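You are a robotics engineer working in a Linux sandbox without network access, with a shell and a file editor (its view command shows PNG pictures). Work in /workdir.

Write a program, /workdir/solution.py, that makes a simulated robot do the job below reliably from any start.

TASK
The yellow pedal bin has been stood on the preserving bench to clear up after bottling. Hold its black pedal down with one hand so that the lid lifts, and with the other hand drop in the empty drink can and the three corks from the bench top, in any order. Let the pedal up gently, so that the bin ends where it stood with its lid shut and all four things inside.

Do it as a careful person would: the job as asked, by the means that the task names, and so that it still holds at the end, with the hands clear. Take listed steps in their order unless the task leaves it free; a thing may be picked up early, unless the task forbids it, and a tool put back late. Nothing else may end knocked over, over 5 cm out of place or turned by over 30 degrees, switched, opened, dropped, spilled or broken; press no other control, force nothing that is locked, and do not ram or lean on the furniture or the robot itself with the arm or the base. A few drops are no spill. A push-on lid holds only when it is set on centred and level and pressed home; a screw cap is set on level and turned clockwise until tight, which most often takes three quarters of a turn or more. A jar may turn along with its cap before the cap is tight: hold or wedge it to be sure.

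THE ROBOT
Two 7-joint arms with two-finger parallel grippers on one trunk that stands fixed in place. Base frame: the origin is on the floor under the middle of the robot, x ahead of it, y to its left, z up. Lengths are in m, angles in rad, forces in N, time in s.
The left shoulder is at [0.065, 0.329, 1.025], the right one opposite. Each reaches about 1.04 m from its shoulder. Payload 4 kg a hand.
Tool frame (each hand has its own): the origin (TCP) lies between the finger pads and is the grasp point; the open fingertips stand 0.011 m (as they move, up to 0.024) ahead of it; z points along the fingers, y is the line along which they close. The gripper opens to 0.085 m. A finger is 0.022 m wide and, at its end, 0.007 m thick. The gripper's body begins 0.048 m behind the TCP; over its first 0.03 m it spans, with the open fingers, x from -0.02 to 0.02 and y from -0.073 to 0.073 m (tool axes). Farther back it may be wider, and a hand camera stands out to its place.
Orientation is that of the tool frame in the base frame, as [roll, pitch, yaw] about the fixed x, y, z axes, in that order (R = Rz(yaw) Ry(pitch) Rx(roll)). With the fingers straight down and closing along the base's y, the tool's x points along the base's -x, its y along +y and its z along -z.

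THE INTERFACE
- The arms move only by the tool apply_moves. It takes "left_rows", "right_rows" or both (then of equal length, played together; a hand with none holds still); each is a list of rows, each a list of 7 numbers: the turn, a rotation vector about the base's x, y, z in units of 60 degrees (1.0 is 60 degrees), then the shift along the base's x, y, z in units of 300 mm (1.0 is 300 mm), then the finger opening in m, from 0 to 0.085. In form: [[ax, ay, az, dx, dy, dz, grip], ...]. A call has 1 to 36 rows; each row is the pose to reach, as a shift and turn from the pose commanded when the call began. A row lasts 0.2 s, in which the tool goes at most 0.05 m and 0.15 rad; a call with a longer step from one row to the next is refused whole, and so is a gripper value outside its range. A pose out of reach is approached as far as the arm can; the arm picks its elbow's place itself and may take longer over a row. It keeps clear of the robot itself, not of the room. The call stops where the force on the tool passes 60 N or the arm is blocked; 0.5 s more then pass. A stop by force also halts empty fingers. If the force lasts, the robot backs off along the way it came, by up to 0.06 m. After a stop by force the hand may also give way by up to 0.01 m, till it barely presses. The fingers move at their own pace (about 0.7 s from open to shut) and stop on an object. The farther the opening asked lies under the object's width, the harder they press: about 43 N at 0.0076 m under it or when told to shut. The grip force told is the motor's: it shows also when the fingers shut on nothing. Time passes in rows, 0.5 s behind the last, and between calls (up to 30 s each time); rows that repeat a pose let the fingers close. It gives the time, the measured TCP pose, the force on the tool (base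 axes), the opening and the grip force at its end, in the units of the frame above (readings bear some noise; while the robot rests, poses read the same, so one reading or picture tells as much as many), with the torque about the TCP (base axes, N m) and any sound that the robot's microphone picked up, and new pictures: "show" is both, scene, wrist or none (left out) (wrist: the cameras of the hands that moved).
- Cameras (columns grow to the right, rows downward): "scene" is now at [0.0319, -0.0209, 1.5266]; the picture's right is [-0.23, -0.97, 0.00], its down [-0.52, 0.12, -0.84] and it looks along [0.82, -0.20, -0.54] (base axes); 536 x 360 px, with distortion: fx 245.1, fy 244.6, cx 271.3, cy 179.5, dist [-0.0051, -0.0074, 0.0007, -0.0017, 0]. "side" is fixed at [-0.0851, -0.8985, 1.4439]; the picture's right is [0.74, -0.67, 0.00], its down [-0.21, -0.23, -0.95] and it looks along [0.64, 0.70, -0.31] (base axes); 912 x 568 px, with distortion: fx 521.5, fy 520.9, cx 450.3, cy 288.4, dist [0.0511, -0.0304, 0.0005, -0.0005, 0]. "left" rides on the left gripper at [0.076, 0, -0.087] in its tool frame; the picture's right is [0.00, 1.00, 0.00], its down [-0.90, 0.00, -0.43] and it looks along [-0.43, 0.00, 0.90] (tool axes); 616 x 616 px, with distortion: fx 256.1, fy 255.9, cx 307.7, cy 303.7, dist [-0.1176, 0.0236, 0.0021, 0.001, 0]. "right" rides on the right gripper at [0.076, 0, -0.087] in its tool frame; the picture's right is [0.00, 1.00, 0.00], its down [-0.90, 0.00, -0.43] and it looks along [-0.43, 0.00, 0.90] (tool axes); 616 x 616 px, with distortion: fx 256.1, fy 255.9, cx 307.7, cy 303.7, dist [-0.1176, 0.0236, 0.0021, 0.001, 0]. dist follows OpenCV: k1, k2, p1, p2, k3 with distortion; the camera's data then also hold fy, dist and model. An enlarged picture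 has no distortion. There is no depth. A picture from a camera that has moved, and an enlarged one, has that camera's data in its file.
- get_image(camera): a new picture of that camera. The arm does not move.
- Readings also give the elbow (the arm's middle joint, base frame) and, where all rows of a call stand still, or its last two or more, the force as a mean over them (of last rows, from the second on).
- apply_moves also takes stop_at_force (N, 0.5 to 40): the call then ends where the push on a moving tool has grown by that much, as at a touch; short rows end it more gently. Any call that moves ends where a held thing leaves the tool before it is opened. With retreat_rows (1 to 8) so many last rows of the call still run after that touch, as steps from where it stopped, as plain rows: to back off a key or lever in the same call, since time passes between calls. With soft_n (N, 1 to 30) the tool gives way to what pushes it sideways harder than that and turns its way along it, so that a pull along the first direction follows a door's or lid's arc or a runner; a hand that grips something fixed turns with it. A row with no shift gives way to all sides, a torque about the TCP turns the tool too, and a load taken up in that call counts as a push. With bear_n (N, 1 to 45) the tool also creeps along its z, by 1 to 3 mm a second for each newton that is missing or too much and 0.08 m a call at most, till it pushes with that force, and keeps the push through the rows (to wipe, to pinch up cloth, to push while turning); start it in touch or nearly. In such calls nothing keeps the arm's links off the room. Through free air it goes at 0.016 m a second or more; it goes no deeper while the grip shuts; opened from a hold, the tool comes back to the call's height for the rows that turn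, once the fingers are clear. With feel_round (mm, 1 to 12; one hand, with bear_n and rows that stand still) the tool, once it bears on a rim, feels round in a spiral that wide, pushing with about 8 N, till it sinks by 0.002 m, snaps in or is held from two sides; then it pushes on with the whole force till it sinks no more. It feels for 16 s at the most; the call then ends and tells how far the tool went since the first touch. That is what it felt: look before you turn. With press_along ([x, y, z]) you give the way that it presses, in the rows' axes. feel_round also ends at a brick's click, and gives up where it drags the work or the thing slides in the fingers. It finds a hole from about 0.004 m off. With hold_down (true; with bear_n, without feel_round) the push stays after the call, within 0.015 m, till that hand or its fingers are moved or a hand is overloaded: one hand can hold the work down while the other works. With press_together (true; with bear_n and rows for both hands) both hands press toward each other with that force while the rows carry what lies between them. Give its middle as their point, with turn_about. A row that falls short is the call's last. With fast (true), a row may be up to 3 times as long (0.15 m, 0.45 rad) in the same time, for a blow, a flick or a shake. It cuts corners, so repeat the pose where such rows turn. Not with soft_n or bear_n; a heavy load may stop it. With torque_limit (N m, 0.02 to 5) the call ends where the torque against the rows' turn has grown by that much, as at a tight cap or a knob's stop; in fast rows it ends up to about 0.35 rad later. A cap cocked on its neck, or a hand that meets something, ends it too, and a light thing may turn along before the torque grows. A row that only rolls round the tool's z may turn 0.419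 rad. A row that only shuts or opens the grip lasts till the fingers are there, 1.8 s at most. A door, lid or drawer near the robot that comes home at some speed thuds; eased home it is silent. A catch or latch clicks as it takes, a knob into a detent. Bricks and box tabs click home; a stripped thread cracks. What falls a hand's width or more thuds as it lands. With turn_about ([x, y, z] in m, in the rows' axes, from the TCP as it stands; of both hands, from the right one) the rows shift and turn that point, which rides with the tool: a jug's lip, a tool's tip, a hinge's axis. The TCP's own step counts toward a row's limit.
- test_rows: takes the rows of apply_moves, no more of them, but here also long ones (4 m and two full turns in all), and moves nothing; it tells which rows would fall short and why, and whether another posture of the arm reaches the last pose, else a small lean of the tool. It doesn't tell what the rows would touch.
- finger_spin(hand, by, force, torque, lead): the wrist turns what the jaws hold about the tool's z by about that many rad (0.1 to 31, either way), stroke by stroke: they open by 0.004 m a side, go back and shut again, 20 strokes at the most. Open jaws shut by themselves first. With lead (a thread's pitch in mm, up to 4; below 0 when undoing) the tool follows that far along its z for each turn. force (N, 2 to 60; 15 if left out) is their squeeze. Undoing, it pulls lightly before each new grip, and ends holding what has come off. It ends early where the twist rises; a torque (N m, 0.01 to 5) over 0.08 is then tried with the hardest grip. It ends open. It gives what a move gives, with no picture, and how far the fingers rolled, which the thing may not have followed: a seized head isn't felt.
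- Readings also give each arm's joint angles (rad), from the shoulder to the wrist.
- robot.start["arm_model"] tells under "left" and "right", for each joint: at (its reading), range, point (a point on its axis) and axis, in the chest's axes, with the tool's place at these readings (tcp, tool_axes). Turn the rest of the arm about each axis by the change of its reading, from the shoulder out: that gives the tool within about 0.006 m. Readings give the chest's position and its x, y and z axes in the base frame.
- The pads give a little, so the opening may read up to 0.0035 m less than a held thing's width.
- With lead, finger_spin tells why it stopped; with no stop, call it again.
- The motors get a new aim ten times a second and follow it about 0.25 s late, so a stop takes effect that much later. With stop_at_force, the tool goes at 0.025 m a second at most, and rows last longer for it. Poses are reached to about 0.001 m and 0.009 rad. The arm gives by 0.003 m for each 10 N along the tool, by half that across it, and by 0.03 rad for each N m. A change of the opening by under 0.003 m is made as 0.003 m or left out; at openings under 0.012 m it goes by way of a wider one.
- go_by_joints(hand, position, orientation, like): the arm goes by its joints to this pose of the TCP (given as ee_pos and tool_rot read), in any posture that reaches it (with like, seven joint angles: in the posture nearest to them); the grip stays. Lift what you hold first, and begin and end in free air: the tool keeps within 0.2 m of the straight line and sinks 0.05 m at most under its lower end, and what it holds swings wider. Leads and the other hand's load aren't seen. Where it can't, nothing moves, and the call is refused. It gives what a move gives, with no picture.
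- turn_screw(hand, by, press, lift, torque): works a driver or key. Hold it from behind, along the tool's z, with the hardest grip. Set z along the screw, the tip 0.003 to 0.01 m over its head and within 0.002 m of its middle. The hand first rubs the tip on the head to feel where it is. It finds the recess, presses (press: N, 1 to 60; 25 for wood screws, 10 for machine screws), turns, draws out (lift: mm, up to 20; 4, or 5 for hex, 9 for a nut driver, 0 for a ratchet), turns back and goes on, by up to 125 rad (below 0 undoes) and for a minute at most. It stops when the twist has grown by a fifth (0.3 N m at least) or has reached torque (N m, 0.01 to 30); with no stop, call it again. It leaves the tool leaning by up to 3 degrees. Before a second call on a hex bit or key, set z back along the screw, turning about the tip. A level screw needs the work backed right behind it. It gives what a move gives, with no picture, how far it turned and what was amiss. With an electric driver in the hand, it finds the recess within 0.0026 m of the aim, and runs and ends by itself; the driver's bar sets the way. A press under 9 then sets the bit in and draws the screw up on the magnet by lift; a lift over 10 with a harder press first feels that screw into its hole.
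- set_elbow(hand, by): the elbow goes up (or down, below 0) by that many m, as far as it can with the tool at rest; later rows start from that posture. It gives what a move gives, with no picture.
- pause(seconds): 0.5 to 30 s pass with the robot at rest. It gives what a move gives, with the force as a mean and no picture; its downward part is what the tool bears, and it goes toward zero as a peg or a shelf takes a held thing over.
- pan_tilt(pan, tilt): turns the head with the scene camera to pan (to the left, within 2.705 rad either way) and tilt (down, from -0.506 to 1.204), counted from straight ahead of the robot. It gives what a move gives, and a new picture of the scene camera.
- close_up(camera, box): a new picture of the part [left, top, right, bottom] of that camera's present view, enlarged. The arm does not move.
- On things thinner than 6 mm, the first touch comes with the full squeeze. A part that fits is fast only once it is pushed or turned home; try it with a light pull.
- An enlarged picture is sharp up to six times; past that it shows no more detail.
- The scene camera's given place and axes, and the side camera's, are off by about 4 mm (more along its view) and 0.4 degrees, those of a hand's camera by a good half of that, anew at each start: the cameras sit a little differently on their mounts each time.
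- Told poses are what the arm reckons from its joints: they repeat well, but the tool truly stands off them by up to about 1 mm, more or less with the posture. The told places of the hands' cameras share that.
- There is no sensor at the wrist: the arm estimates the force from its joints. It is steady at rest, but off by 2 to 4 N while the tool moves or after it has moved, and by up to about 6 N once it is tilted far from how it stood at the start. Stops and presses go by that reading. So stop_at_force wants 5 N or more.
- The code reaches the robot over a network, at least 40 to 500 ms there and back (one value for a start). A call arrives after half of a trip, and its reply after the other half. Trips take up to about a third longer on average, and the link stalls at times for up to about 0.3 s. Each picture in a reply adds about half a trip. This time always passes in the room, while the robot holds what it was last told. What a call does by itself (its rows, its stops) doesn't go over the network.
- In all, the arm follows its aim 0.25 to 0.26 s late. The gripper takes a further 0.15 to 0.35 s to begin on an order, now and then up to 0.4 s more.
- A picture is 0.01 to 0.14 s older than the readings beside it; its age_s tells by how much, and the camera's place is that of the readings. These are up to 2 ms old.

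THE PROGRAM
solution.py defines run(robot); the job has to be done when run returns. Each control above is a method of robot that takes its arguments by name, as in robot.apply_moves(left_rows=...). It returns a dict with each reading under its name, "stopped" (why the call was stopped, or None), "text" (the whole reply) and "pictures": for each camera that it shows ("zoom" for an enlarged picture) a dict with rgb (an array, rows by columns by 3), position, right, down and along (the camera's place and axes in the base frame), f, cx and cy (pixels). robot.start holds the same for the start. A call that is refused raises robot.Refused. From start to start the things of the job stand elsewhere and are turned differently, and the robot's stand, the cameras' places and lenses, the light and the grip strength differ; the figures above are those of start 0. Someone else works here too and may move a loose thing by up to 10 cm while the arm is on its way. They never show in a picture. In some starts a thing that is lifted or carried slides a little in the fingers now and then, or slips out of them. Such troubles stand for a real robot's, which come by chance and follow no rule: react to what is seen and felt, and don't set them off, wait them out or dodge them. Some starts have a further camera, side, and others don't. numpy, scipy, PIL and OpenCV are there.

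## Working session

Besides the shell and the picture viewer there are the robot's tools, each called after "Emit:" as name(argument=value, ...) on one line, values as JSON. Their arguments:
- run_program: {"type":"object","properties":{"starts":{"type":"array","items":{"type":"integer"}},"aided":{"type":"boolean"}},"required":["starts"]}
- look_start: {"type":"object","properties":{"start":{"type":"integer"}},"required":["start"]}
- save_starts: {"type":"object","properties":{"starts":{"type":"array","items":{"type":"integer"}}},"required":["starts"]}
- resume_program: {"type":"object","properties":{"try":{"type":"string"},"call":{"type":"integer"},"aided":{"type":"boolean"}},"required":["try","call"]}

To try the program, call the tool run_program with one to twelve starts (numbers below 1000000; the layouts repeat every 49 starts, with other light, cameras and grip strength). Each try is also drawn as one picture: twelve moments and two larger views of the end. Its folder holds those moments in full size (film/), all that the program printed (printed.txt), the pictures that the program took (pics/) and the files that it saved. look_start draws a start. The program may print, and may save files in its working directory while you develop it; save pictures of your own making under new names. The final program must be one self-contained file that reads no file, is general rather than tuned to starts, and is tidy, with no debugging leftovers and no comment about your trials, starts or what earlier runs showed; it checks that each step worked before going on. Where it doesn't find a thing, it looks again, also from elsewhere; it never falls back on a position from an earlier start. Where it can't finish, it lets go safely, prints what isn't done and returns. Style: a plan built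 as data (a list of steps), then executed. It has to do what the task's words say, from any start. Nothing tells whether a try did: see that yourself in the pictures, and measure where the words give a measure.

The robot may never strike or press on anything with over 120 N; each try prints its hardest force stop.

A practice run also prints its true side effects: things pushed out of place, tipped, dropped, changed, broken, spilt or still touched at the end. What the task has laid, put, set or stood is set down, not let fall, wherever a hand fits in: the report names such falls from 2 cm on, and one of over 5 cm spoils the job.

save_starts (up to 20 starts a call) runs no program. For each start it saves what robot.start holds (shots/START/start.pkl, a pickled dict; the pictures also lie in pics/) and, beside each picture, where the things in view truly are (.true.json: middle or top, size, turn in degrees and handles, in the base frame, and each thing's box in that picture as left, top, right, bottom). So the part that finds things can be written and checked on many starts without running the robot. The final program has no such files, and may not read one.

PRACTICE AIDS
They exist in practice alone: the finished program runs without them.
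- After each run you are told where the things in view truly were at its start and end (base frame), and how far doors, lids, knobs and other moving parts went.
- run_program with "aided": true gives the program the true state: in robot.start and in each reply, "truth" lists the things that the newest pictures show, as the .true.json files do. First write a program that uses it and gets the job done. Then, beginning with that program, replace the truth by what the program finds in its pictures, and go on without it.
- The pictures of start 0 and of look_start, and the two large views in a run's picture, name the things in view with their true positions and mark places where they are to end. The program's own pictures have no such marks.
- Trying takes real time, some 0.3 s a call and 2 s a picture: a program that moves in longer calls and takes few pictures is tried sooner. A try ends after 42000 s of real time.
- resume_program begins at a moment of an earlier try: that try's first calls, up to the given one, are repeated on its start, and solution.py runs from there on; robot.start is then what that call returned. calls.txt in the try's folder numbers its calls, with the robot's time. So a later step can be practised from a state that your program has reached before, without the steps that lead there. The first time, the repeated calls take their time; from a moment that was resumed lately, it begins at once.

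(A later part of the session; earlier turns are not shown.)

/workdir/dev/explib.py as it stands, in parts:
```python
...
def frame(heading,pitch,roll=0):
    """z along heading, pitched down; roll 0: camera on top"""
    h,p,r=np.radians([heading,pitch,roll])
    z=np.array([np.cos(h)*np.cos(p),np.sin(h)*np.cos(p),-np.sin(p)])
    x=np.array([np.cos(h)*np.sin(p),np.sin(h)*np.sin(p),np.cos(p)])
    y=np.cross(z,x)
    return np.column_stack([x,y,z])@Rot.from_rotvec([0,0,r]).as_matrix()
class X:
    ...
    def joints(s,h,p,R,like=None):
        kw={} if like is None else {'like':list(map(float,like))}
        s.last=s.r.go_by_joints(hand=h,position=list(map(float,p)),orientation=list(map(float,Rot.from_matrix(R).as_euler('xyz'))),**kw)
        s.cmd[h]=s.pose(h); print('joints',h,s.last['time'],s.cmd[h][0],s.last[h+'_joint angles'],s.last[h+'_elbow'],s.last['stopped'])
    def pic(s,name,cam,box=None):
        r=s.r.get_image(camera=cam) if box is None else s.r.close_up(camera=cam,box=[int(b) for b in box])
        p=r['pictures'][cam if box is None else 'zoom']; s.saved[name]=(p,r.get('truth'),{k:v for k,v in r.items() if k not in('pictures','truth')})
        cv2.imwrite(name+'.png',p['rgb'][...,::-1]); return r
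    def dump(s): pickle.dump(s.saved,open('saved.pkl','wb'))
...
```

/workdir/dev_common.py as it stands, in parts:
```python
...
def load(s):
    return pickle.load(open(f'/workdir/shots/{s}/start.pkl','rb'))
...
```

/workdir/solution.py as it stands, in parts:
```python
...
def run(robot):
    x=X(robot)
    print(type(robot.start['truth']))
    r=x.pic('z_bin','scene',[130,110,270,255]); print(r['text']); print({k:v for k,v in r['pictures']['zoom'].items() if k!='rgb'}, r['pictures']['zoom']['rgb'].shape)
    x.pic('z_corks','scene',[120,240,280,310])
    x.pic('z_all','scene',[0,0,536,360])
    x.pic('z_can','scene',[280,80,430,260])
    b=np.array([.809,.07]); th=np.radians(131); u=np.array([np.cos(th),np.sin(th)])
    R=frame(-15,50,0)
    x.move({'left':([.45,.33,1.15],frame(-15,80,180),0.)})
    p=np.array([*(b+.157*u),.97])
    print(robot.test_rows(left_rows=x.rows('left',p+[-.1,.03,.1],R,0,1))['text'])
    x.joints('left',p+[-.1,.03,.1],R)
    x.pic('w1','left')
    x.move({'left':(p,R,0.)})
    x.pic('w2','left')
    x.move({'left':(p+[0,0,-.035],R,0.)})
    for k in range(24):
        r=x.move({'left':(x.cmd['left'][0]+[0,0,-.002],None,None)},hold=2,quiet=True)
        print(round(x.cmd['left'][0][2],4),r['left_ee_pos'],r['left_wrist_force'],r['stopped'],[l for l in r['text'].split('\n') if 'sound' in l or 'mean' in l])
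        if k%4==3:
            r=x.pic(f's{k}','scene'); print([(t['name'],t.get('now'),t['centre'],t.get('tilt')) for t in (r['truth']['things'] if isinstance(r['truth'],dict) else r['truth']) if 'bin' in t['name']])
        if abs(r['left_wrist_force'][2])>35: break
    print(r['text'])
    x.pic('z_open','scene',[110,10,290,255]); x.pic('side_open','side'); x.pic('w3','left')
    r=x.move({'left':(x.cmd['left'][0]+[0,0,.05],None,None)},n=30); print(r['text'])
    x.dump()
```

Emit:
run_program(starts=[0], aided=true)

```text
start 0: the program crashed; ended at 17 s after 16 calls; force stops 0; side effects: none; picture: runs/004_start0/film.png
truly, at the start (base frame, m): empty lemonade can middle [0.532, -0.604, 0.917], turned 58.0 degrees; yellow recycling bin middle [0.809, 0.07, 1.032], turned -139.0 degrees; cork middle [0.562, -0.006, 0.881], turned -25.0 degrees; cork middle [0.519, -0.087, 0.881], turned -26.0 degrees; cork middle [0.465, -0.041, 0.881], turned 157.0 degrees; vinegar cruet middle [0.55, 0.231, 0.902], turned -90.0 degrees; lettuce middle [0.55, 0.6, 0.906], turned -90.0 degrees; vinegar crock tap middle [0.765, 0.38, 1.043], turned to 0.0 degrees (shut 0.0, open 90.0); yellow recycling bin pedal middle [0.711, 0.184, 0.899], turned to -0.0 degrees (shut 0.0, open 6.0); tall fridge-freezer fridge door middle [0.401, -1.019, 1.262], turned to 0.0 degrees (shut 0.0, open 112.0)
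truly, at the end (base frame, m): empty lemonade can middle [0.532, -0.604, 0.917], turned 58.0 degrees; yellow recycling bin middle [0.809, 0.07, 1.032], turned -139.0 degrees; cork middle [0.562, -0.006, 0.881], turned -25.0 degrees; cork middle [0.519, -0.087, 0.881], turned -26.0 degrees; cork middle [0.465, -0.041, 0.881], turned 157.0 degrees; yellow recycling bin pedal middle [0.711, 0.184, 0.899], turned to -0.0 degrees (shut 0.0, open 6.0); vinegar cruet middle [0.55, 0.231, 0.902], turned -90.0 degrees; vinegar crock tap middle [0.765, 0.38, 1.043], turned to 0.0 degrees (shut 0.0, open 90.0); vinegar crock middle [0.849, 0.38, 1.014], turned -90.0 degrees; yellow recycling bin lid middle [0.808, 0.071, 1.223], turned to -0.0 degrees (shut 0.0, open 94.0); tin of cat food middle [0.623, 0.09, 0.555], turned -85.0 degrees; empty preserving jar lid middle [0.545, 0.453, 0.649], turned to -0.0 degrees (shut 0.0, open 115.0); yoghurt jar middle [0.601, 0.256, 0.535], turned -89.0 degrees; tin of cat food middle [0.527, 0.089, 0.555], turned -88.0 degrees; tin of cat food middle [0.623, -0.005, 0.555], turned -74.0 degrees; lettuce middle [0.55, 0.6, 0.906], turned -90.0 degrees
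truly, parts that move: vinegar crock tap turns from 0 (shut) to 90 (open) degrees: 0 at the start, 0 to 0 on the way, 0 at the end; yellow recycling bin pedal turns from 0 (shut) to 6 (open) degrees: -0 at the start, -0 to -0 on the way, -0 at the end; tall fridge-freezer fridge door turns from 0 (shut) to 112 (open) degrees: 0 at the start, 0 to 0 on the way, 0 at the end; yellow recycling bin lid turns from 0 (shut) to 94 (open) degrees: -0 at the start, -0 to -0 on the way, -0 at the end; empty preserving jar lid turns from 0 (shut) to 115 (open) degrees: -0 at the start, -0 to -0 on the way, -0 at the end
<class 'list'>
2.46 times; it has an f, cx and cy of its own
{'position': array([ 0.0319, -0.0209,  1.5266]), 'right': array([-0.2315, -0.9728,  0.    ]), 'down': array([-0.5248,  0.1249, -0.842 ]), 'along': array([ 0.8192, -0.195 , -0.5394]), 'f': 602.1, 'cx': 443.1, 'cy': 171.4, 'age_s': 0.04} (357, 536, 3)
left t 2.2 goal [0.45 0.33 1.15] at [0.4503 0.3298 1.15  ] F [-0.4, -0.4, -1.6] gap 0.0 23.6 q [1.95, -0.543, 1.274, 1.513, 0.59, 1.606, 2.805] elbow [0.1481, 0.5229, 1.3882] None
every row is in reach
joints left 9.3 [0.6059 0.2182 1.0699] [0.949, 0.234, 0.965, 1.852, -0.646, 0.538, 0.656] [0.1261, 0.251, 1.433] None
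left t 11.0 goal [0.706  0.1885 0.97  ] at [0.7062 0.1897 0.9702] F [-0.6, 0.4, -1.3] gap 0.0 34.3 q [0.6, 0.565, 0.625, 1.695, -1.054, 0.44, 0.955] elbow [0.2531, 0.2061, 1.3778] None
left t 12.0 goal [0.706  0.1885 0.935 ] at [0.7066 0.1882 0.9352] F [0.1, 1.3, -0.4] gap 0.0 35.0 q [0.518, 0.599, 0.49, 1.74, -1.189, 0.332, 1.103] elbow [0.271, 0.217, 1.3708] None
0.933 [0.7063, 0.1894, 0.9326] [-0.5, 0.5, -0.8] None ['left_mean force: [-0.5, 0.51, -1.14]', 'right_mean force: [-0.6, -1.09, -0.33]']
0.931 [0.7064, 0.1891, 0.9313] [-0.2, 1.1, -0.8] None ['left_mean force: [-0.07, 1.12, -1.0]', 'right_mean force: [-0.57, -1.06, -0.34]']
0.929 [0.7061, 0.1887, 0.9291] [1.3, 0.1, -0.2] None ['left_mean force: [0.91, 0.64, -0.53]', 'right_mean force: [-0.57, -1.09, -0.31]']
0.927 [0.706, 0.1886, 0.9273] [0.9, 0.0, -0.4] None ['left_mean force: [1.11, 0.04, -0.59]', 'right_mean force: [-0.6, -1.1, -0.32]']
[('yellow recycling bin', None, [0.809, 0.07, 1.032], 0), ('yellow recycling bin pedal', -0.0, [0.711, 0.184, 0.899], None), ('yellow recycling bin lid', -0.0, [0.808, 0.071, 1.223], None)]
Traceback (most recent call last):
  File "solution.py", line 68, in run
    if abs(r['left_wrist_force'][2])>35: break
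           ~^^^^^^^^^^^^^^^^^^^^
KeyError: 'left_wrist_force'
```

```bash
cd /workdir; sed -i "s/if abs(r\['left_wrist_force'\]\[2\])>35/if abs(x.last['left_wrist_force'][2])>35/; s/print(r\['text'\])\$/print(x.last['text'])/; s/for k in range(24)/for k in range(32)/" solution.py; ls runs/004_start0 runs/004_start0/*/ ; cat runs/004_start0/calls.txt | head -20
```

```text
runs/004_start0:
calls.txt
film
film.png
pics
printed.txt
s3.png
solution.py
w1.png
w2.png
z_all.png
z_bin.png
z_can.png
z_corks.png

runs/004_start0/film/:
00_0s.png
01_0s.png
02_9s.png
03_9s.png
04_9s.png
05_14s.png
06_14s.png
07_17s.png
08_17s.png
09_17s.png
10_17s.png
11_17s.png

runs/004_start0/pics/:
000_left.json
000_left.png
000_right.json
000_right.png
000_scene.json
000_scene.png
000_side.json
000_side.png
001_zoom.json
001_zoom.png
002_zoom.json
002_zoom.png
003_zoom.json
003_zoom.png
004_zoom.json
004_zoom.png
009_left.json
009_left.png
011_left.json
011_left.png
018_scene.json
018_scene.png
1 0.1 s close_up
2 0.3 s close_up
3 0.5 s close_up
4 0.7 s close_up
5 2.2 s apply_moves
6 2.3 s test_rows
7 9.3 s go_by_joints
8 9.5 s get_image
9 11.0 s apply_moves
10 11.1 s get_image
11 12.0 s apply_moves
12 13.2 s apply_moves
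13 14.5 s apply_moves
14 15.7 s apply_moves
15 16.9 s apply_moves
16 17.1 s get_image
```

Emit:
run_program(starts=[0], aided=true)

```text
start 0: the program ran to its end; ended at 60 s after 55 calls; force stops 0; side effects: can bin pedal is still touched; picture: runs/005_start0/film.png
truly, at the start (base frame, m): empty lemonade can middle [0.532, -0.604, 0.917], turned 58.0 degrees; yellow recycling bin middle [0.809, 0.07, 1.032], turned -139.0 degrees; cork middle [0.562, -0.006, 0.881], turned -25.0 degrees; cork middle [0.519, -0.087, 0.881], turned -26.0 degrees; cork middle [0.465, -0.041, 0.881], turned 157.0 degrees; vinegar cruet middle [0.55, 0.231, 0.902], turned -90.0 degrees; lettuce middle [0.55, 0.6, 0.906], turned -90.0 degrees; vinegar crock tap middle [0.765, 0.38, 1.043], turned to 0.0 degrees (shut 0.0, open 90.0); yellow recycling bin pedal middle [0.711, 0.184, 0.899], turned to -0.0 degrees (shut 0.0, open 6.0); tall fridge-freezer fridge door middle [0.401, -1.019, 1.262], turned to 0.0 degrees (shut 0.0, open 112.0)
truly, at the end (base frame, m): empty lemonade can middle [0.532, -0.604, 0.917], turned 58.0 degrees; yellow recycling bin middle [0.809, 0.07, 1.032], turned -139.0 degrees; cork middle [0.562, -0.006, 0.881], turned -25.0 degrees; cork middle [0.519, -0.087, 0.881], turned -26.0 degrees; cork middle [0.465, -0.041, 0.881], turned 157.0 degrees; yellow recycling bin pedal middle [0.711, 0.184, 0.899], turned to 0.0 degrees (shut 0.0, open 6.0); vinegar cruet middle [0.55, 0.231, 0.902], turned -90.0 degrees; vinegar crock tap middle [0.765, 0.38, 1.043], turned to 0.0 degrees (shut 0.0, open 90.0); vinegar crock middle [0.849, 0.38, 1.014], turned -90.0 degrees; yellow recycling bin lid middle [0.808, 0.071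, 1.223], turned to -0.0 degrees (shut 0.0, open 94.0); tin of cat food middle [0.623, 0.09, 0.555], turned -85.0 degrees; empty preserving jar lid middle [0.545, 0.453, 0.649], turned to -0.0 degrees (shut 0.0, open 115.0); yoghurt jar middle [0.601, 0.256, 0.535], turned -89.0 degrees; tin of cat food middle [0.527, 0.089, 0.555], turned -88.0 degrees; tin of cat food middle [0.623, -0.005, 0.555], turned -74.0 degrees; yoghurt jar middle [0.601, 0.338, 0.535], turned -108.0 degrees
truly, parts that move: vinegar crock tap turns from 0 (shut) to 90 (open) degrees: 0 at the start, 0 to 0 on the way, 0 at the end; yellow recycling bin pedal turns from 0 (shut) to 6 (open) degrees: -0 at the start, -0 to 6.5 on the way, 0 at the end; tall fridge-freezer fridge door turns from 0 (shut) to 112 (open) degrees: 0 at the start, 0 to 0 on the way, 0 at the end; yellow recycling bin lid turns from 0 (shut) to 94 (open) degrees: -0 at the start, -0 to 38.8 on the way, -0 at the end; empty preserving jar lid turns from 0 (shut) to 115 (open) degrees: -0 at the start, -0 to -0 on the way, -0 at the end
 [-1.82, 0.04, -0.46]']
0.8918 [0.7061, 0.188, 0.8976] [-10.0, 4.2, 29.5] None ['left_mean force: [-10.06, 4.21, 29.23]', 'right_mean force: [-1.8, 0.02, -0.47]']
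0.8898 [0.7061, 0.188, 0.8976] [-11.3, 4.1, 31.8] None ['left_mean force: [-11.17, 4.49, 31.59]', 'right_mean force: [-1.81, 0.04, -0.48]']
0.8878 [0.7061, 0.188, 0.8976] [-11.7, 4.4, 33.0] None ['left_mean force: [-11.75, 4.63, 33.19]', 'right_mean force: [-1.81, 0.05, -0.48]']
[('yellow recycling bin', None, [0.809, 0.07, 1.032], 0), ('yellow recycling bin pedal', 6.5, [0.712, 0.183, 0.871], None)]
time: 52.8
left_ee_pos: [0.7061, 0.188, 0.8976]
left_tool_rot: [3.138, -0.731, -0.267]
left_wrist_force: [-11.7, 4.4, 33.0]
left_mean force: [-11.75, 4.63, 33.19]
left_moment: [-0.09, -0.16, -0.16]
left_finger_gap: 0.0
left_grip_force: 32.2
left_joint angles: [0.349, 0.639, 0.239, 1.798, -1.676, 0.183, 1.663]
left_elbow: [0.299, 0.2489, 1.3618]
right_ee_pos: [0.2463, -0.6174, 1.1302]
right_tool_rot: [-3.141, 0.002, -3.141]
right_wrist_force: [-1.8, 0.0, -0.5]
right_mean force: [-1.81, 0.05, -0.48]
right_moment: [-0.01, -0.37, -0.02]
right_finger_gap: 0.0851
right_grip_force: 0.0
right_joint angles: [-1.278, 0.08, -0.309, 1.511, 0.024, 1.553, -2.173]
right_elbow: [0.0641, -0.3619, 1.444]
left joints allow a turn about the tool's z of: [1.396, -6.109]
chest position: [-0.0011, -0.0002, 1.0249]
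chest axes: [[1.0, 0.0, 0.0011], [0.0, 1.0, 0.0002], [-0.0011, -0.0002, 1.0]]
head pan, tilt: [-0.234, 0.569]
left t 60.4 goal [0.7063 0.1879 0.9378] at [0.7057 0.1889 0.9258] F [-3.8, 1.5, 5.7] gap 0.0 33.0 q [0.476, 0.606, 0.431, 1.752, -1.237, 0.297, 1.18] elbow [0.2769, 0.2238, 1.3692] None
time: 60.4
left_ee_pos: [0.7057, 0.1889, 0.9258]
left_tool_rot: [-3.14, -0.705, -0.268]
left_wrist_force: [-3.8, 1.5, 5.7]
left_moment: [-0.22, -0.24, 0.02]
left_finger_gap: 0.0
left_grip_force: 33.0
left_joint angles: [0.476, 0.606, 0.431, 1.752, -1.237, 0.297, 1.18]
left_elbow: [0.2769, 0.2238, 1.3692]
right_ee_pos: [0.2473, -0.6173, 1.1301]
right_tool_rot: [-3.141, 0.002, -3.141]
right_wrist_force: [-1.7, 0.1, -0.4]
right_moment: [0.0, -0.39, -0.03]
right_finger_gap: 0.0851
right_grip_force: 0.0
right_joint angles: [-1.278, 0.08, -0.309, 1.511, 0.024, 1.553, -2.173]
right_elbow: [0.0641, -0.3619, 1.444]
left joints allow a turn about the tool's z of: [4.189, -4.363]
chest position: [-0.0002, 0.0001, 1.025]
chest axes: [[1.0, 0.0, 0.0003], [0.0, 1.0, 0.0], [-0.0003, 0.0, 1.0]]
head pan, tilt: [-0.234, 0.569]
heard: thud
```

```bash
cd /workdir/runs/005_start0; grep -E "^0\.|^\[" printed.txt | cut -c1-200; python3 -c "
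from PIL import Image
fs=['z_bin','z_corks','z_can','z_open']
ims=[Image.open(f+'.png') for f in fs]
print([i.size for i in ims])
W=Image.new('RGB',(1072+616,720+568))
for k,i in enumerate(ims): W.paste(i,(536*(k%2),360*(k//2)))
W.paste(Image.open('side_open.png'),(0,720)); W.paste(Image.open('w2.png'),(1072,0)); W.paste(Image.open('w3.png'),(1072,616))
W.save('/workdir/view/a.png')
"
```

```text
0.933 [0.7062, 0.1886, 0.9333] [-0.8, 0.0, -0.9] None ['left_mean force: [-0.73, 0.01, -0.93]', 'right_mean force: [-1.72, -0.05, -0.52]']
0.931 [0.7062, 0.1883, 0.9309] [-0.5, 0.6, -1.8] None ['left_mean force: [-0.52, 0.69, -1.69]', 'right_mean force: [-1.69, -0.03, -0.53]']
0.929 [0.7061, 0.1883, 0.9292] [-0.3, 1.9, -0.7] None ['left_mean force: [-0.19, 2.15, -0.87]', 'right_mean force: [-1.69, -0.05, -0.51]']
0.927 [0.7059, 0.1885, 0.9272] [0.6, 0.7, -0.2] None ['left_mean force: [0.57, 0.95, -0.18]', 'right_mean force: [-1.72, -0.07, -0.52]']
[('yellow recycling bin', None, [0.809, 0.07, 1.032], 0), ('yellow recycling bin pedal', -0.0, [0.711, 0.184, 0.899], None), ('yellow recycling bin lid', -0.0, [0.808, 0.071, 1.223], None)]
0.925 [0.7061, 0.1882, 0.9259] [-0.2, -0.5, 0.9] None ['left_mean force: [-0.4, -0.47, 0.56]', 'right_mean force: [-1.75, -0.08, -0.53]']
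0.923 [0.706, 0.1882, 0.9259] [-1.1, -0.1, 4.3] None ['left_mean force: [-1.3, -0.16, 4.08]', 'right_mean force: [-1.75, -0.06, -0.51]']
0.921 [0.706, 0.1882, 0.9258] [-2.0, -0.2, 6.8] None ['left_mean force: [-2.24, 0.05, 6.56]', 'right_mean force: [-1.77, -0.05, -0.51]']
0.919 [0.7059, 0.1882, 0.9257] [-3.4, -0.4, 8.9] None ['left_mean force: [-3.46, -0.21, 9.08]', 'right_mean force: [-1.76, -0.08, -0.51]']
[('yellow recycling bin', None, [0.809, 0.07, 1.032], 0), ('yellow recycling bin pedal', 0.0, [0.711, 0.184, 0.899], None), ('yellow recycling bin lid', -0.0, [0.808, 0.071, 1.223], None)]
0.917 [0.7059, 0.1882, 0.9257] [-4.5, -0.2, 11.6] None ['left_mean force: [-4.5, -0.26, 11.37]', 'right_mean force: [-1.75, -0.08, -0.48]']
0.915 [0.7058, 0.1883, 0.9252] [-5.0, 0.2, 13.5] None ['left_mean force: [-5.17, 0.2, 13.52]', 'right_mean force: [-1.72, -0.04, -0.51]']
0.913 [0.706, 0.1883, 0.9241] [-5.0, 0.9, 13.2] None ['left_mean force: [-5.16, 1.03, 13.26]', 'right_mean force: [-1.71, -0.06, -0.52]']
0.911 [0.706, 0.1883, 0.9216] [-4.4, 1.3, 13.4] None ['left_mean force: [-4.48, 1.27, 13.67]', 'right_mean force: [-1.69, -0.07, -0.52]']
[('yellow recycling bin', None, [0.809, 0.07, 1.032], 0), ('yellow recycling bin pedal', 1.0, [0.711, 0.184, 0.895], None), ('yellow recycling bin lid', 10.5, [0.811, 0.067, 1.246], None)]
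0.909 [0.7057, 0.1884, 0.9196] [-4.1, 0.9, 13.4] None ['left_mean force: [-4.37, 1.04, 13.74]', 'right_mean force: [-1.67, -0.08, -0.51]']
0.907 [0.7057, 0.1883, 0.9177] [-4.6, 0.8, 12.5] None ['left_mean force: [-4.64, 0.85, 12.94]', 'right_mean force: [-1.66, -0.07, -0.51]']
0.905 [0.7059, 0.1881, 0.9152] [-5.3, 1.2, 12.2] None ['left_mean force: [-5.31, 1.07, 12.6]', 'right_mean force: [-1.66, -0.07, -0.52]']
0.903 [0.7059, 0.1884, 0.9125] [-3.4, 2.1, 11.7] None ['left_mean force: [-4.05, 2.11, 12.33]', 'right_mean force: [-1.7, -0.07, -0.51]']
[('yellow recycling bin', None, [0.809, 0.07, 1.032], 0), ('yellow recycling bin pedal', 3.1, [0.712, 0.184, 0.886], None), ('yellow recycling bin lid', 32.7, [0.826, 0.05, 1.289], None)]
0.901 [0.7057, 0.1882, 0.9101] [-3.2, 0.8, 9.9] None ['left_mean force: [-3.54, 1.08, 10.6]', 'right_mean force: [-1.71, -0.09, -0.51]']
0.899 [0.706, 0.1882, 0.9073] [-2.2, 1.3, 9.5] None ['left_mean force: [-2.73, 1.18, 10.32]', 'right_mean force: [-1.73, -0.08, -0.47]']
0.897 [0.7063, 0.1879, 0.9034] [-1.6, -0.2, 7.8] None ['left_mean force: [-1.96, 0.38, 8.71]', 'right_mean force: [-1.72, -0.1, -0.46]']
0.895 [0.7063, 0.1882, 0.9002] [-1.4, 1.0, 6.0] None ['left_mean force: [-1.7, 0.77, 6.92]', 'right_mean force: [-1.73, -0.06, -0.47]']
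[('yellow recycling bin', None, [0.809, 0.07, 1.032], 0), ('yellow recycling bin pedal', 6.0, [0.712, 0.183, 0.873], None)]
0.893 [0.7066, 0.1879, 0.8981] [-1.7, 1.8, 6.3] None ['left_mean force: [-1.55, 1.98, 6.2]', 'right_mean force: [-1.75, -0.06, -0.5]']
0.891 [0.7066, 0.1879, 0.8981] [-2.4, 2.2, 8.5] None ['left_mean force: [-2.57, 2.05, 8.53]', 'right_mean force: [-1.76, -0.08, -0.47]']
0.889 [0.7065, 0.1879, 0.898] [-3.6, 2.1, 11.3] None ['left_mean force: [-3.5, 2.16, 11.2]', 'right_mean force: [-1.76, -0.08, -0.44]']
0.887 [0.7065, 0.1879, 0.8979] [-4.3, 2.4, 13.9] None ['left_mean force: [-4.22, 2.42, 13.83]', 'right_mean force: [-1.77, -0.07, -0.42]']
[('yellow recycling bin', None, [0.809, 0.07, 1.032], 0), ('yellow recycling bin pedal', 6.5, [0.712, 0.183, 0.871], None)]
0.885 [0.7064, 0.1879, 0.8979] [-5.2, 2.5, 16.5] None ['left_mean force: [-5.18, 2.56, 16.44]', 'right_mean force: [-1.78, -0.05, -0.43]']
0.883 [0.7064, 0.1879, 0.8978] [-5.9, 2.5, 19.1] None ['left_mean force: [-6.11, 2.72, 19.07]', 'right_mean force: [-1.8, -0.05, -0.44]']
0.8978 [0.7063, 0.1879, 0.8978] [-7.0, 3.2, 21.6] None ['left_mean force: [-6.96, 3.17, 21.55]', 'right_mean force: [-1.81, -0.03, -0.47]']
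0.8958 [0.7062, 0.1879, 0.8977] [-7.8, 3.4, 24.2] None ['left_mean force: [-7.97, 3.56, 24.25]', 'right_mean force: [-1.82, -0.02, -0.45]']
[('yellow recycling bin', None, [0.809, 0.07, 1.032], 0), ('yellow recycling bin pedal', 6.5, [0.712, 0.183, 0.871], None)]
0.8938 [0.7062, 0.188, 0.8977] [-9.0, 4.1, 26.8] None ['left_mean force: [-8.99, 3.84, 26.63]', 'right_mean force: [-1.82, 0.04, -0.46]']
0.8918 [0.7061, 0.188, 0.8976] [-10.0, 4.2, 29.5] None ['left_mean force: [-10.06, 4.21, 29.23]', 'right_mean force: [-1.8, 0.02, -0.47]']
0.8898 [0.7061, 0.188, 0.8976] [-11.3, 4.1, 31.8] None ['left_mean force: [-11.17, 4.49, 31.59]', 'right_mean force: [-1.81, 0.04, -0.48]']
0.8878 [0.7061, 0.188, 0.8976] [-11.7, 4.4, 33.0] None ['left_mean force: [-11.75, 4.63, 33.19]', 'right_mean force: [-1.81, 0.05, -0.48]']
[('yellow recycling bin', None, [0.809, 0.07, 1.032], 0), ('yellow recycling bin pedal', 6.5, [0.712, 0.183, 0.871], None)]
[(536, 357), (536, 357), (536, 357), (536, 357)]
```

View /workdir/view/a.png

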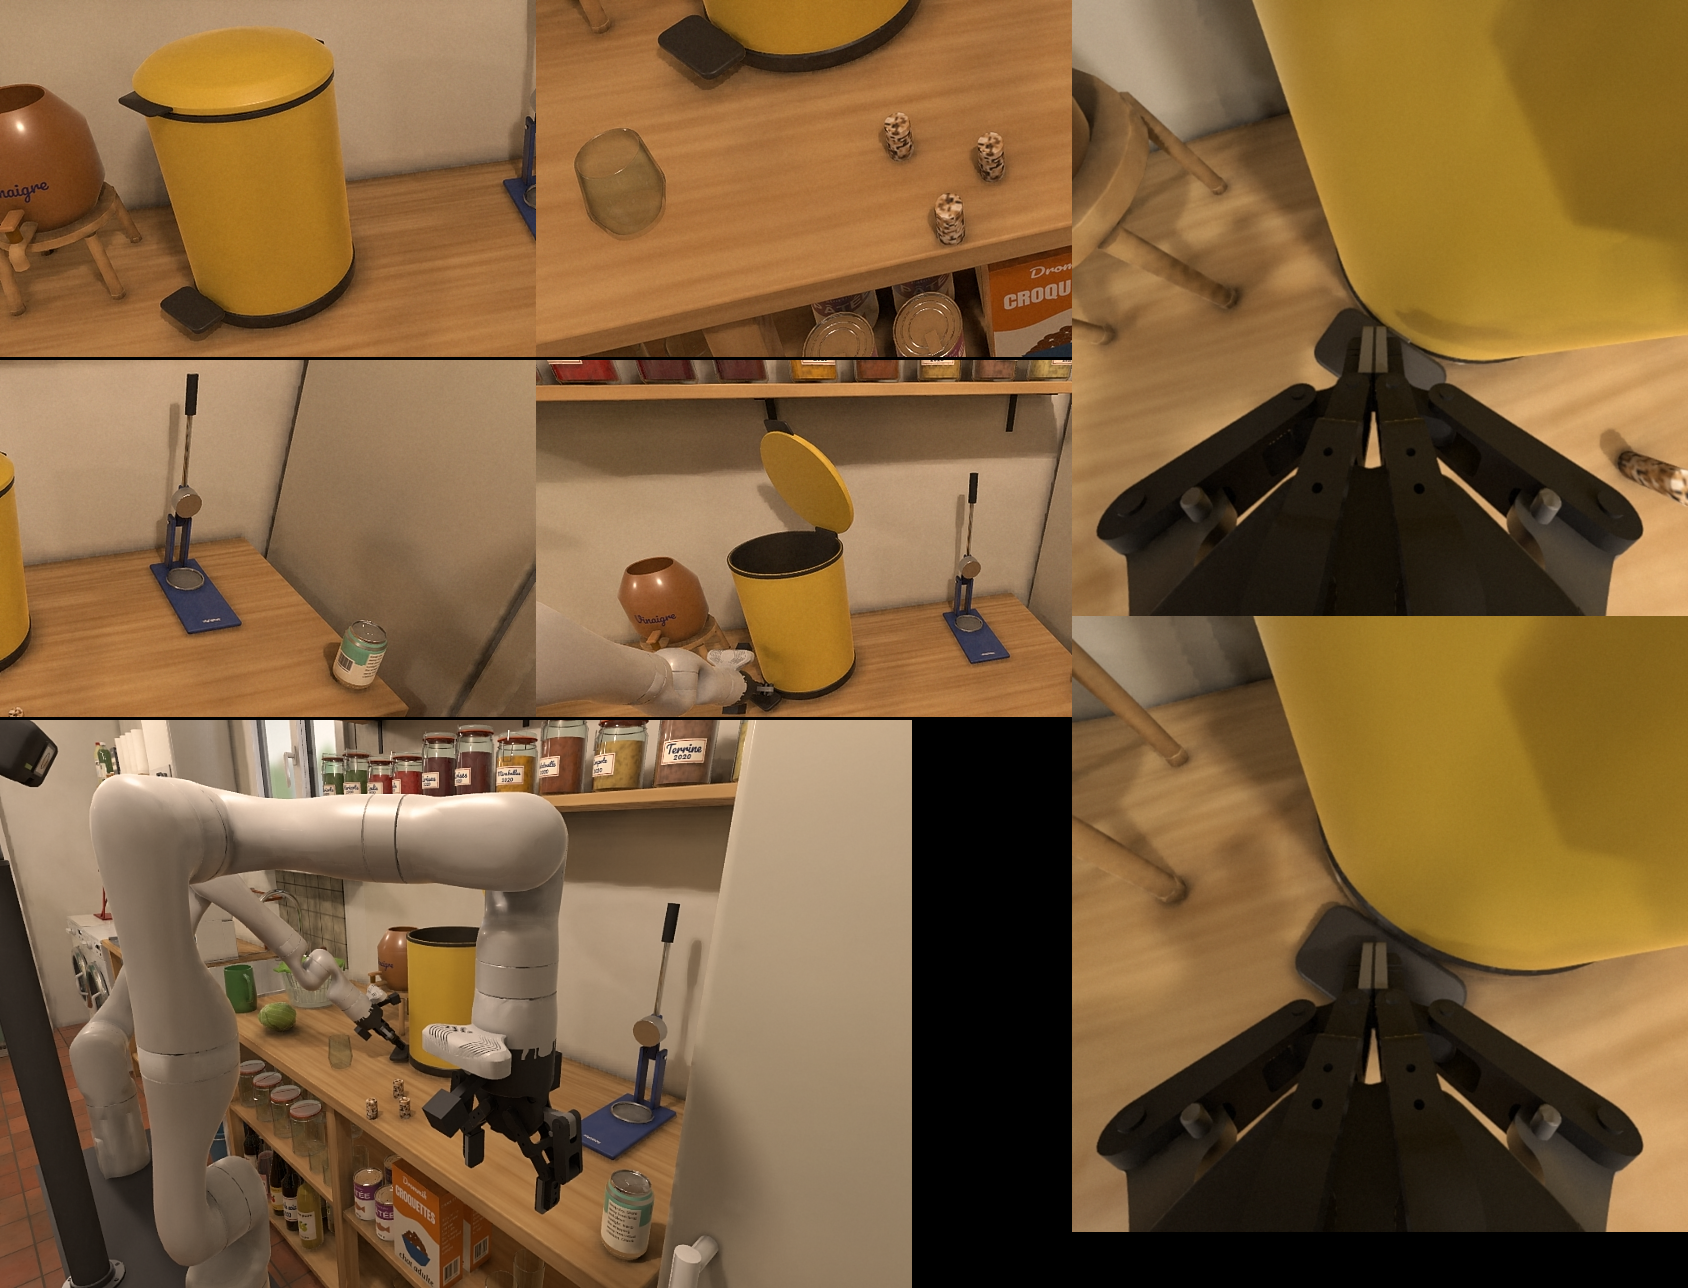

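```bash
cd /workdir; cat > dev/cam.py <<'E'
import numpy as np, cv2
class Cam:
    def __init__(s,p):
        s.rgb=p['rgb']; s.o=np.array(p['position'],float)
        M=np.array([p['right'],p['down'],p['along']],float); U,_,V=np.linalg.svd(M); s.R=U@V
        s.K=np.array([[p['f'],0,p['cx']],[0,p.get('fy',p['f']),p['cy']],[0,0,1.]]); s.d=np.array(p.get('dist',np.zeros(5)),float)
    def project(s,P):
        P=np.asarray(P,float); c=(P.reshape(-1,3)-s.o)@s.R.T
        return cv2.projectPoints(c,np.zeros(3),np.zeros(3),s.K,s.d)[0].reshape(P.shape[:-1]+(2,))
    def ray(s,uv):
        n=cv2.undistortPoints(np.array(uv,float).reshape(-1,1,2),s.K,s.d).reshape(-1,2)
        return (np.c_[n,np.ones(len(n))]@s.R).squeeze()
    def plane(s,uv,z):
        d=s.ray(uv); return s.o+d*((z-s.o[2])/d[...,2])[...,None]
def tri(cs,uvs):
    A=np.zeros((3,3));b=np.zeros(3)
    for c,uv in zip(cs,uvs):
        d=c.ray(uv); d/=np.linalg.norm(d); M=np.eye(3)-np.outer(d,d); A+=M; b+=M@c.o
    return np.linalg.solve(A,b)
E
cat dev/explib.py > solution.py; cat >> solution.py <<'E'
def run(robot):
    x=X(robot)
    T={t['name']:t for t in robot.start['truth']}
    b=np.array(T['yellow recycling bin']['centre'])
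    def look(h,name,pos,target,roll=0):
        d=np.array(target)-np.array(pos)
        R=frame(np.degrees(np.arctan2(d[1],d[0])),np.degrees(np.arctan2(-d[2],np.hypot(d[0],d[1])))-15,roll)
        try: x.joints(h,pos,R)
        except robot.Refused as e: print('refused',e); return
        x.pic(name,h); x.pic(name+'z',h,[154,100,462,408])
    look('left','l0',[.45,.35,1.3],b)
    look('right','r0',[.45,-.35,1.3],b)
    x.pic('hands','scene'); x.pic('hands_side','side')
    look('left','l1',[.5,.3,1.08],[.85,.2,1.05])
    look('right','r1',[.55,-.25,1.1],[.85,-.2,1.08])
    x.pic('hl','scene',[60,120,260,320]); x.pic('hr','scene',[280,120,480,320]); x.pic('hands_side2','side')
    x.dump()
E
```

```text
(no output)
```

Emit:
run_program(starts=[19], aided=true)

```text
start 19: the program ran to its end; ended at 27 s after 13 calls; force stops 0; side effects: none; picture: runs/006_start19/film.png
truly, at the start (base frame, m): empty lemonade can middle [0.555, -0.235, 0.917], turned 51.0 degrees; yellow recycling bin middle [0.705, -0.013, 1.032], turned 2.0 degrees; cork middle [0.603, 0.299, 0.881], turned 124.0 degrees; cork middle [0.602, 0.156, 0.881], turned -74.0 degrees; cork middle [0.853, 0.265, 0.881], turned -9.0 degrees; vinegar cruet middle [0.55, 0.416, 0.902], turned -90.0 degrees; lettuce middle [0.55, 0.6, 0.906], turned -90.0 degrees; vinegar crock tap middle [0.765, 0.38, 1.043], turned to 0.0 degrees (shut 0.0, open 90.0); yellow recycling bin pedal middle [0.709, -0.163, 0.899], turned to -0.0 degrees (shut 0.0, open 6.0)
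truly, at the end (base frame, m): empty lemonade can middle [0.555, -0.235, 0.917], turned 51.0 degrees; yellow recycling bin middle [0.705, -0.013, 1.032], turned 2.0 degrees; cork middle [0.603, 0.299, 0.881], turned 124.0 degrees; cork middle [0.602, 0.156, 0.881], turned -74.0 degrees; cork middle [0.853, 0.265, 0.881], turned -9.0 degrees; vinegar crock tap middle [0.765, 0.38, 1.043], turned to 0.0 degrees (shut 0.0, open 90.0); vinegar cruet middle [0.55, 0.416, 0.902], turned -90.0 degrees; yellow recycling bin lid middle [0.705, -0.014, 1.223], turned to -0.0 degrees (shut 0.0, open 94.0)
truly, parts that move: vinegar crock tap turns from 0 (shut) to 90 (open) degrees: 0 at the start, 0 to 0 on the way, 0 at the end; yellow recycling bin pedal turns from 0 (shut) to 6 (open) degrees: -0 at the start, -0 to -0 on the way, -0 at the end; yellow recycling bin lid turns from 0 (shut) to 94 (open) degrees: -0 at the start, -0 to -0 on the way, -0 at the end
joints left 12.7 [0.4498 0.35   1.2999] [-1.958, 0.48, -1.609, 1.655, -0.812, 1.265, 1.546] [-0.023, 0.5001, 1.4009] None
joints right 25.7 [ 0.4505 -0.3503  1.2998] [-2.011, 0.428, -1.604, 1.663, -0.85, 1.286, 1.557] [-0.023, -0.4771, 1.4102] None
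refused it found no way there; nothing moved
refused it found no way there; nothing moved
```

```bash
cd /workdir/runs/006_start19; python3 -c "
from PIL import Image
W=Image.new('RGB',(616*3,616+568))
for k,f in enumerate(['l0','l0z','r0z']): W.paste(Image.open(f+'.png'),(616*k,0))
W.paste(Image.open('hands_side.png'),(0,616)); W.paste(Image.open('hands.png').resize((804,540)),(912,616))
print(Image.open('l0z.png').size)
W.save('/workdir/view/a.png')
"
```

```text
(616, 616)
```

View /workdir/view/a.png

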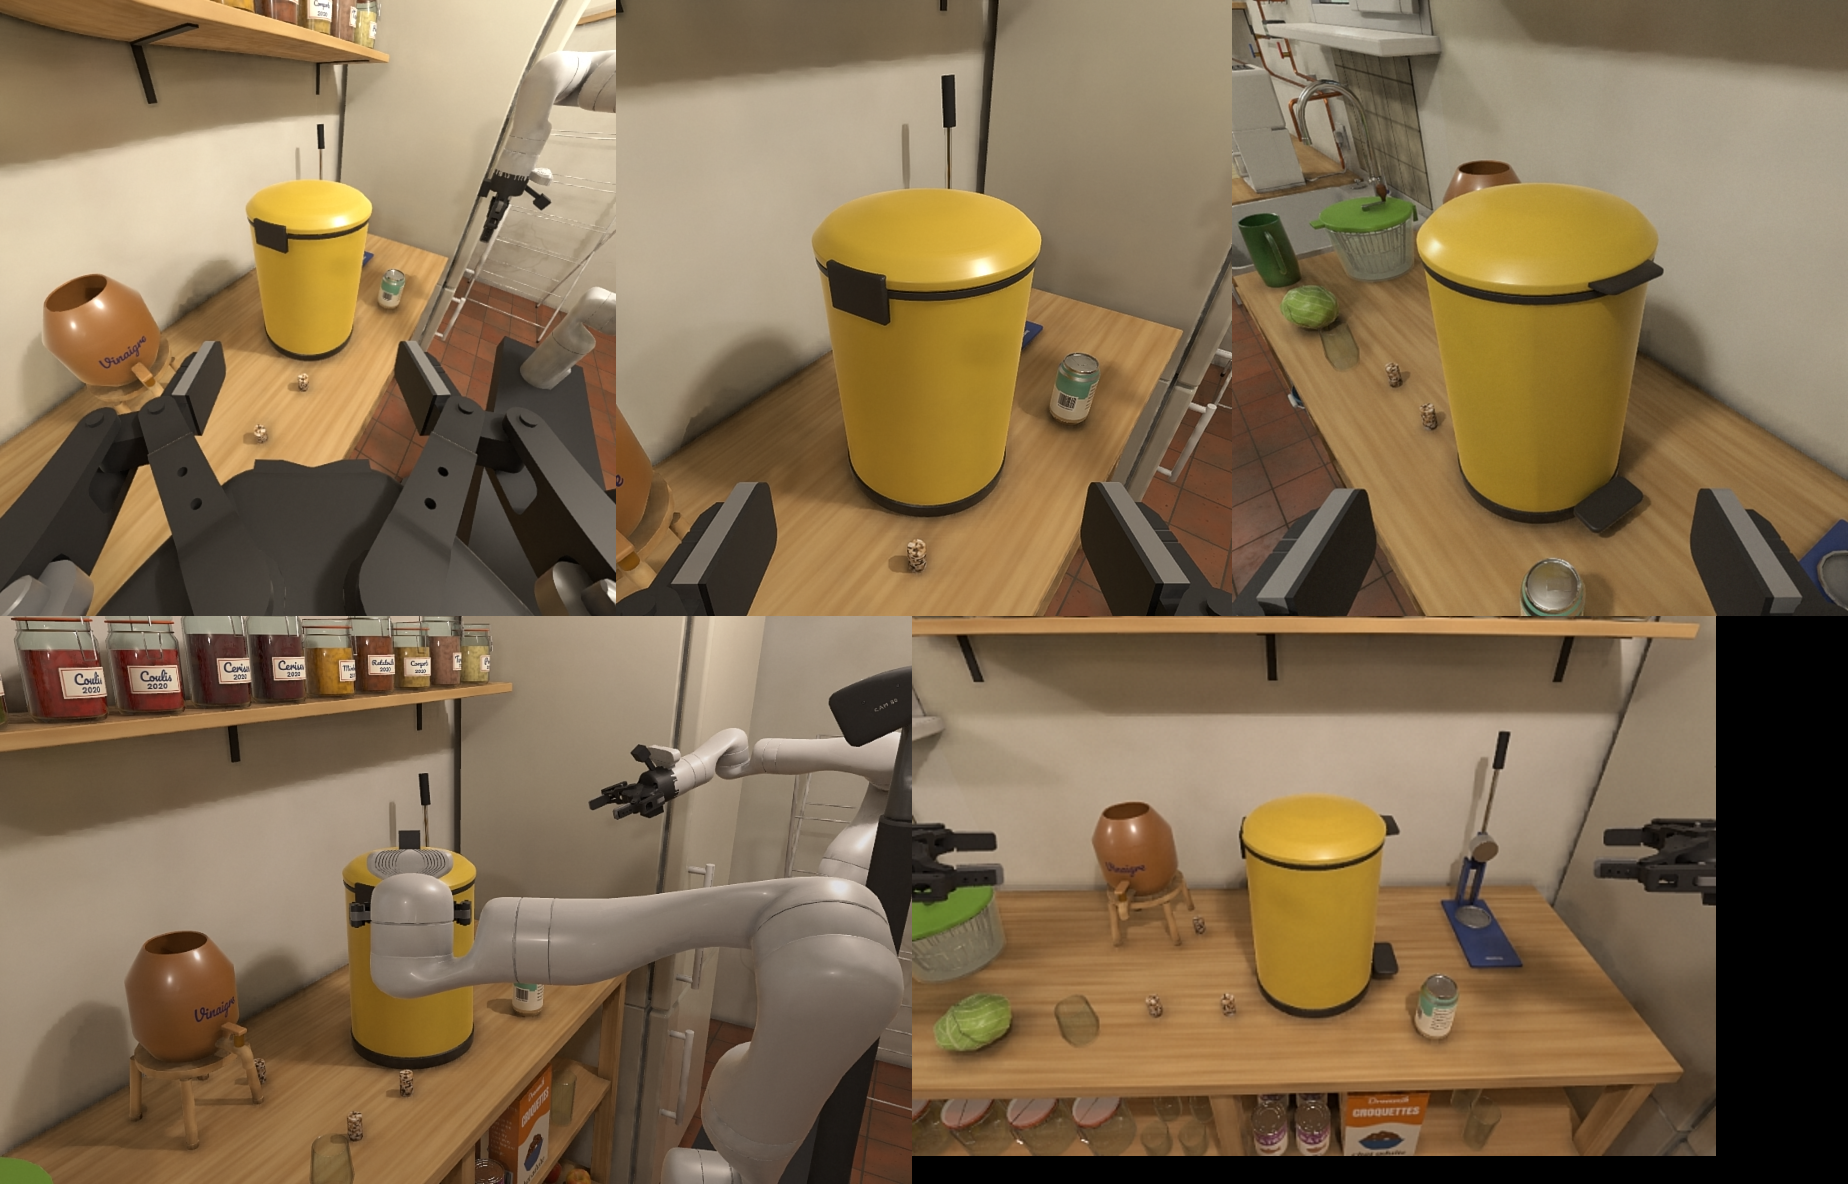

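```bash
cd /workdir; cat > dev/meas.py <<'E'
import pickle,sys; sys.path.insert(0,'dev')
from cam import *
np.set_printoptions(precision=3,suppress=True)
S=pickle.load(open('runs/006_start19/saved.pkl','rb')); C={k:Cam(v[0]) for k,v in S.items()}
S0=pickle.load(open('runs/005_start0/saved.pkl','rb')); C0={k:Cam(v[0]) for k,v in S0.items()}
def prof(c,uv,ax):
    d=c.ray(uv); t=((np.array(ax)-c.o[:2])@d[:2])/(d[:2]@d[:2]); p=c.o+t*d
    return round(np.linalg.norm(p[:2]-ax),4),round(p[2],4)
b=np.array([.705,-.013])
for k,c in (('l0z',C['l0z']),('r0z',C['r0z'])):
    rgb=cv2.GaussianBlur(c.rgb,(0,0),.7).astype(float); y=(np.log(rgb[...,1]+5)-np.log(rgb[...,2]+5)>.85)&(rgb[...,0]>rgb[...,1])&(rgb[...,0]<rgb[...,1]*1.5)
    n,lab,st,_=cv2.connectedComponentsWithStats(y.astype(np.uint8)); keep=[i for i in range(1,n) if st[i,4]>3000]; y=np.isin(lab,keep)
    for v in range(230,470,24):
        u=np.nonzero(y[v])[0]; print(k,v,prof(c,[u[0]-.5,v],b),prof(c,[u[-1]+.5,v],b))
def loc(p,b,th):
    th=np.radians(th); d=p[:2]-b; return np.array([d@[np.cos(th),np.sin(th)],d@[-np.sin(th),np.cos(th)],p[2]])
print('pedal'); 
for uv in [(1622-1232,473),(1645-1232,493),(1600-1232,532),(1572-1232,514)]: print(loc(C['r0z'].plane(uv,.904),b,-88))
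for uv in [(695-536,12),(748-536,47),(709-536,76),(655-536,38)]: print(loc(C0['z_corks'].plane(uv,.904),np.array([.809,.07]),131))
print('tab')
for uv in [(1655-1232,260),(1664-1232,270),(1609-1232,294),(1589-1232,285)]: print(loc(C['r0z'].plane(uv,1.213),b,-88))
print('hinge')
c=C['l0z']; n=np.array([np.cos(np.radians(92)),np.sin(np.radians(92)),0])
for r in (.13,.135):
  for uv in [(828-616,263),(882-616,279),(885-616,323),(833-616,305)]:
    d=c.ray(uv); t=(r-(c.o-[*b,0])@n)/(d@n); print(r,loc(c.o+t*d,b,-88))
print('crock')
for uv in [(125,995-616),(140,945-616),(140,1040-616),(239,990-616),(212,937-616),(130,1070-616),(255,1055-616),(130,1115-616),(266,1100-616)]: print(uv,prof(C['hands_side'],uv,np.array([.849,.38])))
f=536/804; sc=C['hands']; g=lambda u,v:((u-912)*f,(v-616)*f)
print('bench',[sc.plane(g(*p),.86) for p in [(1680,1068),(1535,887),(912,1088),(1000,888)]])
print('corker base',[sc.plane(g(*p),.87) for p in [(1441,901),(1485,900),(1522,964),(1470,966)]])
print('corker handle top',tri([sc,C['hands_side'],C['l0z']],[g(1504,732),(425,774-616),(948-616,76)]),'bottom',tri([sc,C['hands_side'],C['l0z']],[g(1498,769),(426,805-616),(950-616,127)]))
print('shelf corner',tri([sc,C['hands_side'],C['l0']],[g(1697,637),(511,691-616),(388,61)]))
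print('bracket foot',tri([sc,C['hands_side'],C['l0']],[g(1272,680),(235,762-616),(153,102)]))
print('fridge handle top',tri([C['hands_side'],C0['side_open']],[(710,868-616),(700,1250-720)]))
print('tap',tri([sc,C['hands_side'],C['l0']],[g(1124,920),(250,1057-616),(155,395)]))
E
python3 dev/meas.py
```

```text
l0z 230 (np.float64(0.1049), np.float64(1.2261)) (np.float64(0.1105), np.float64(1.2265))
l0z 254 (np.float64(0.118), np.float64(1.2028)) (np.float64(0.1195), np.float64(1.2026))
l0z 278 (np.float64(0.0455), np.float64(1.1646)) (np.float64(0.1172), np.float64(1.175))
l0z 302 (np.float64(0.0472), np.float64(1.1341)) (np.float64(0.1181), np.float64(1.1459))
l0z 326 (np.float64(0.1104), np.float64(1.1126)) (np.float64(0.1179), np.float64(1.1142))
l0z 350 (np.float64(0.1123), np.float64(1.0786)) (np.float64(0.1164), np.float64(1.0795))
l0z 374 (np.float64(0.117), np.float64(1.0426)) (np.float64(0.1186), np.float64(1.0429))
l0z 398 (np.float64(0.1194), np.float64(1.0028)) (np.float64(0.1184), np.float64(1.0022))
l0z 422 (np.float64(0.1192), np.float64(0.9581)) (np.float64(0.1195), np.float64(0.9581))
l0z 446 (np.float64(0.119), np.float64(0.909)) (np.float64(0.1179), np.float64(0.9084))
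r0z 230 (np.float64(0.0957), np.float64(1.2229)) (np.float64(0.1035), np.float64(1.224))
r0z 254 (np.float64(0.096), np.float64(1.1979)) (np.float64(0.1142), np.float64(1.2013))
r0z 278 (np.float64(0.1246), np.float64(1.1775)) (np.float64(0.068), np.float64(1.1664))
r0z 302 (np.float64(0.125), np.float64(1.1494)) (np.float64(0.0921), np.float64(1.1412))
r0z 326 (np.float64(0.1243), np.float64(1.1186)) (np.float64(0.0958), np.float64(1.1106))
r0z 350 (np.float64(0.1235), np.float64(1.0852)) (np.float64(0.0974), np.float64(1.0769))
r0z 374 (np.float64(0.1239), np.float64(1.0491)) (np.float64(0.1091), np.float64(1.0436))
r0z 398 (np.float64(0.123), np.float64(1.009)) (np.float64(0.114), np.float64(1.0053))
r0z 422 (np.float64(0.1234), np.float64(0.9656)) (np.float64(0.1139), np.float64(0.9612))
r0z 446 (np.float64(0.1224), np.float64(0.9169)) (np.float64(0.1139), np.float64(0.9125))
pedal
[0.127 0.044 0.904]
[0.171 0.042 0.904]
[ 0.176 -0.048  0.904]
[ 0.134 -0.057  0.904]
[ 0.124 -0.047  0.904]
[0.124 0.043 0.904]
[0.171 0.044 0.904]
[ 0.172 -0.047  0.904]
tab
[0.121 0.041 1.213]
[0.14  0.031 1.213]
[ 0.14  -0.041  1.213]
[ 0.118 -0.042  1.213]
hinge
0.13 [-0.13   0.025  1.222]
0.13 [-0.13  -0.039  1.222]
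0.13 [-0.13  -0.039  1.178]
0.13 [-0.13   0.027  1.178]
0.135 [-0.135  0.02   1.225]
0.135 [-0.135 -0.043  1.225]
0.135 [-0.135 -0.043  1.182]
0.135 [-0.135  0.021  1.182]
crock
(125, 379) (np.float64(0.1009), np.float64(1.1068))
(140, 329) (np.float64(0.0697), np.float64(1.183))
(140, 424) (np.float64(0.0905), np.float64(1.0252))
(239, 374) (np.float64(0.0649), np.float64(1.0821))
(212, 321) (np.float64(0.0335), np.float64(1.1791))
(130, 454) (np.float64(0.1112), np.float64(0.9778))
(255, 439) (np.float64(0.0795), np.float64(0.9583))
(130, 499) (np.float64(0.1218), np.float64(0.898))
(266, 484) (np.float64(0.0902), np.float64(0.8674))
bench [array([ 0.466, -0.654,  0.86 ]), array([ 1.06 , -0.667,  0.86 ]), array([0.465, 0.672, 0.86 ]), array([1.098, 0.902, 0.86 ])]
corker base [array([ 0.981, -0.364,  0.87 ]), array([ 0.982, -0.487,  0.87 ]), array([ 0.727, -0.479,  0.87 ]), array([ 0.724, -0.359,  0.87 ])]
corker handle top [ 0.942 -0.417  1.317] bottom [ 0.94  -0.421  1.24 ]
shelf corner [ 0.84  -0.669  1.501]
bracket foot [1.049 0.071 1.403]
fridge handle top [ 0.327 -0.765  1.087]
tap [0.744 0.381 1.003]
```

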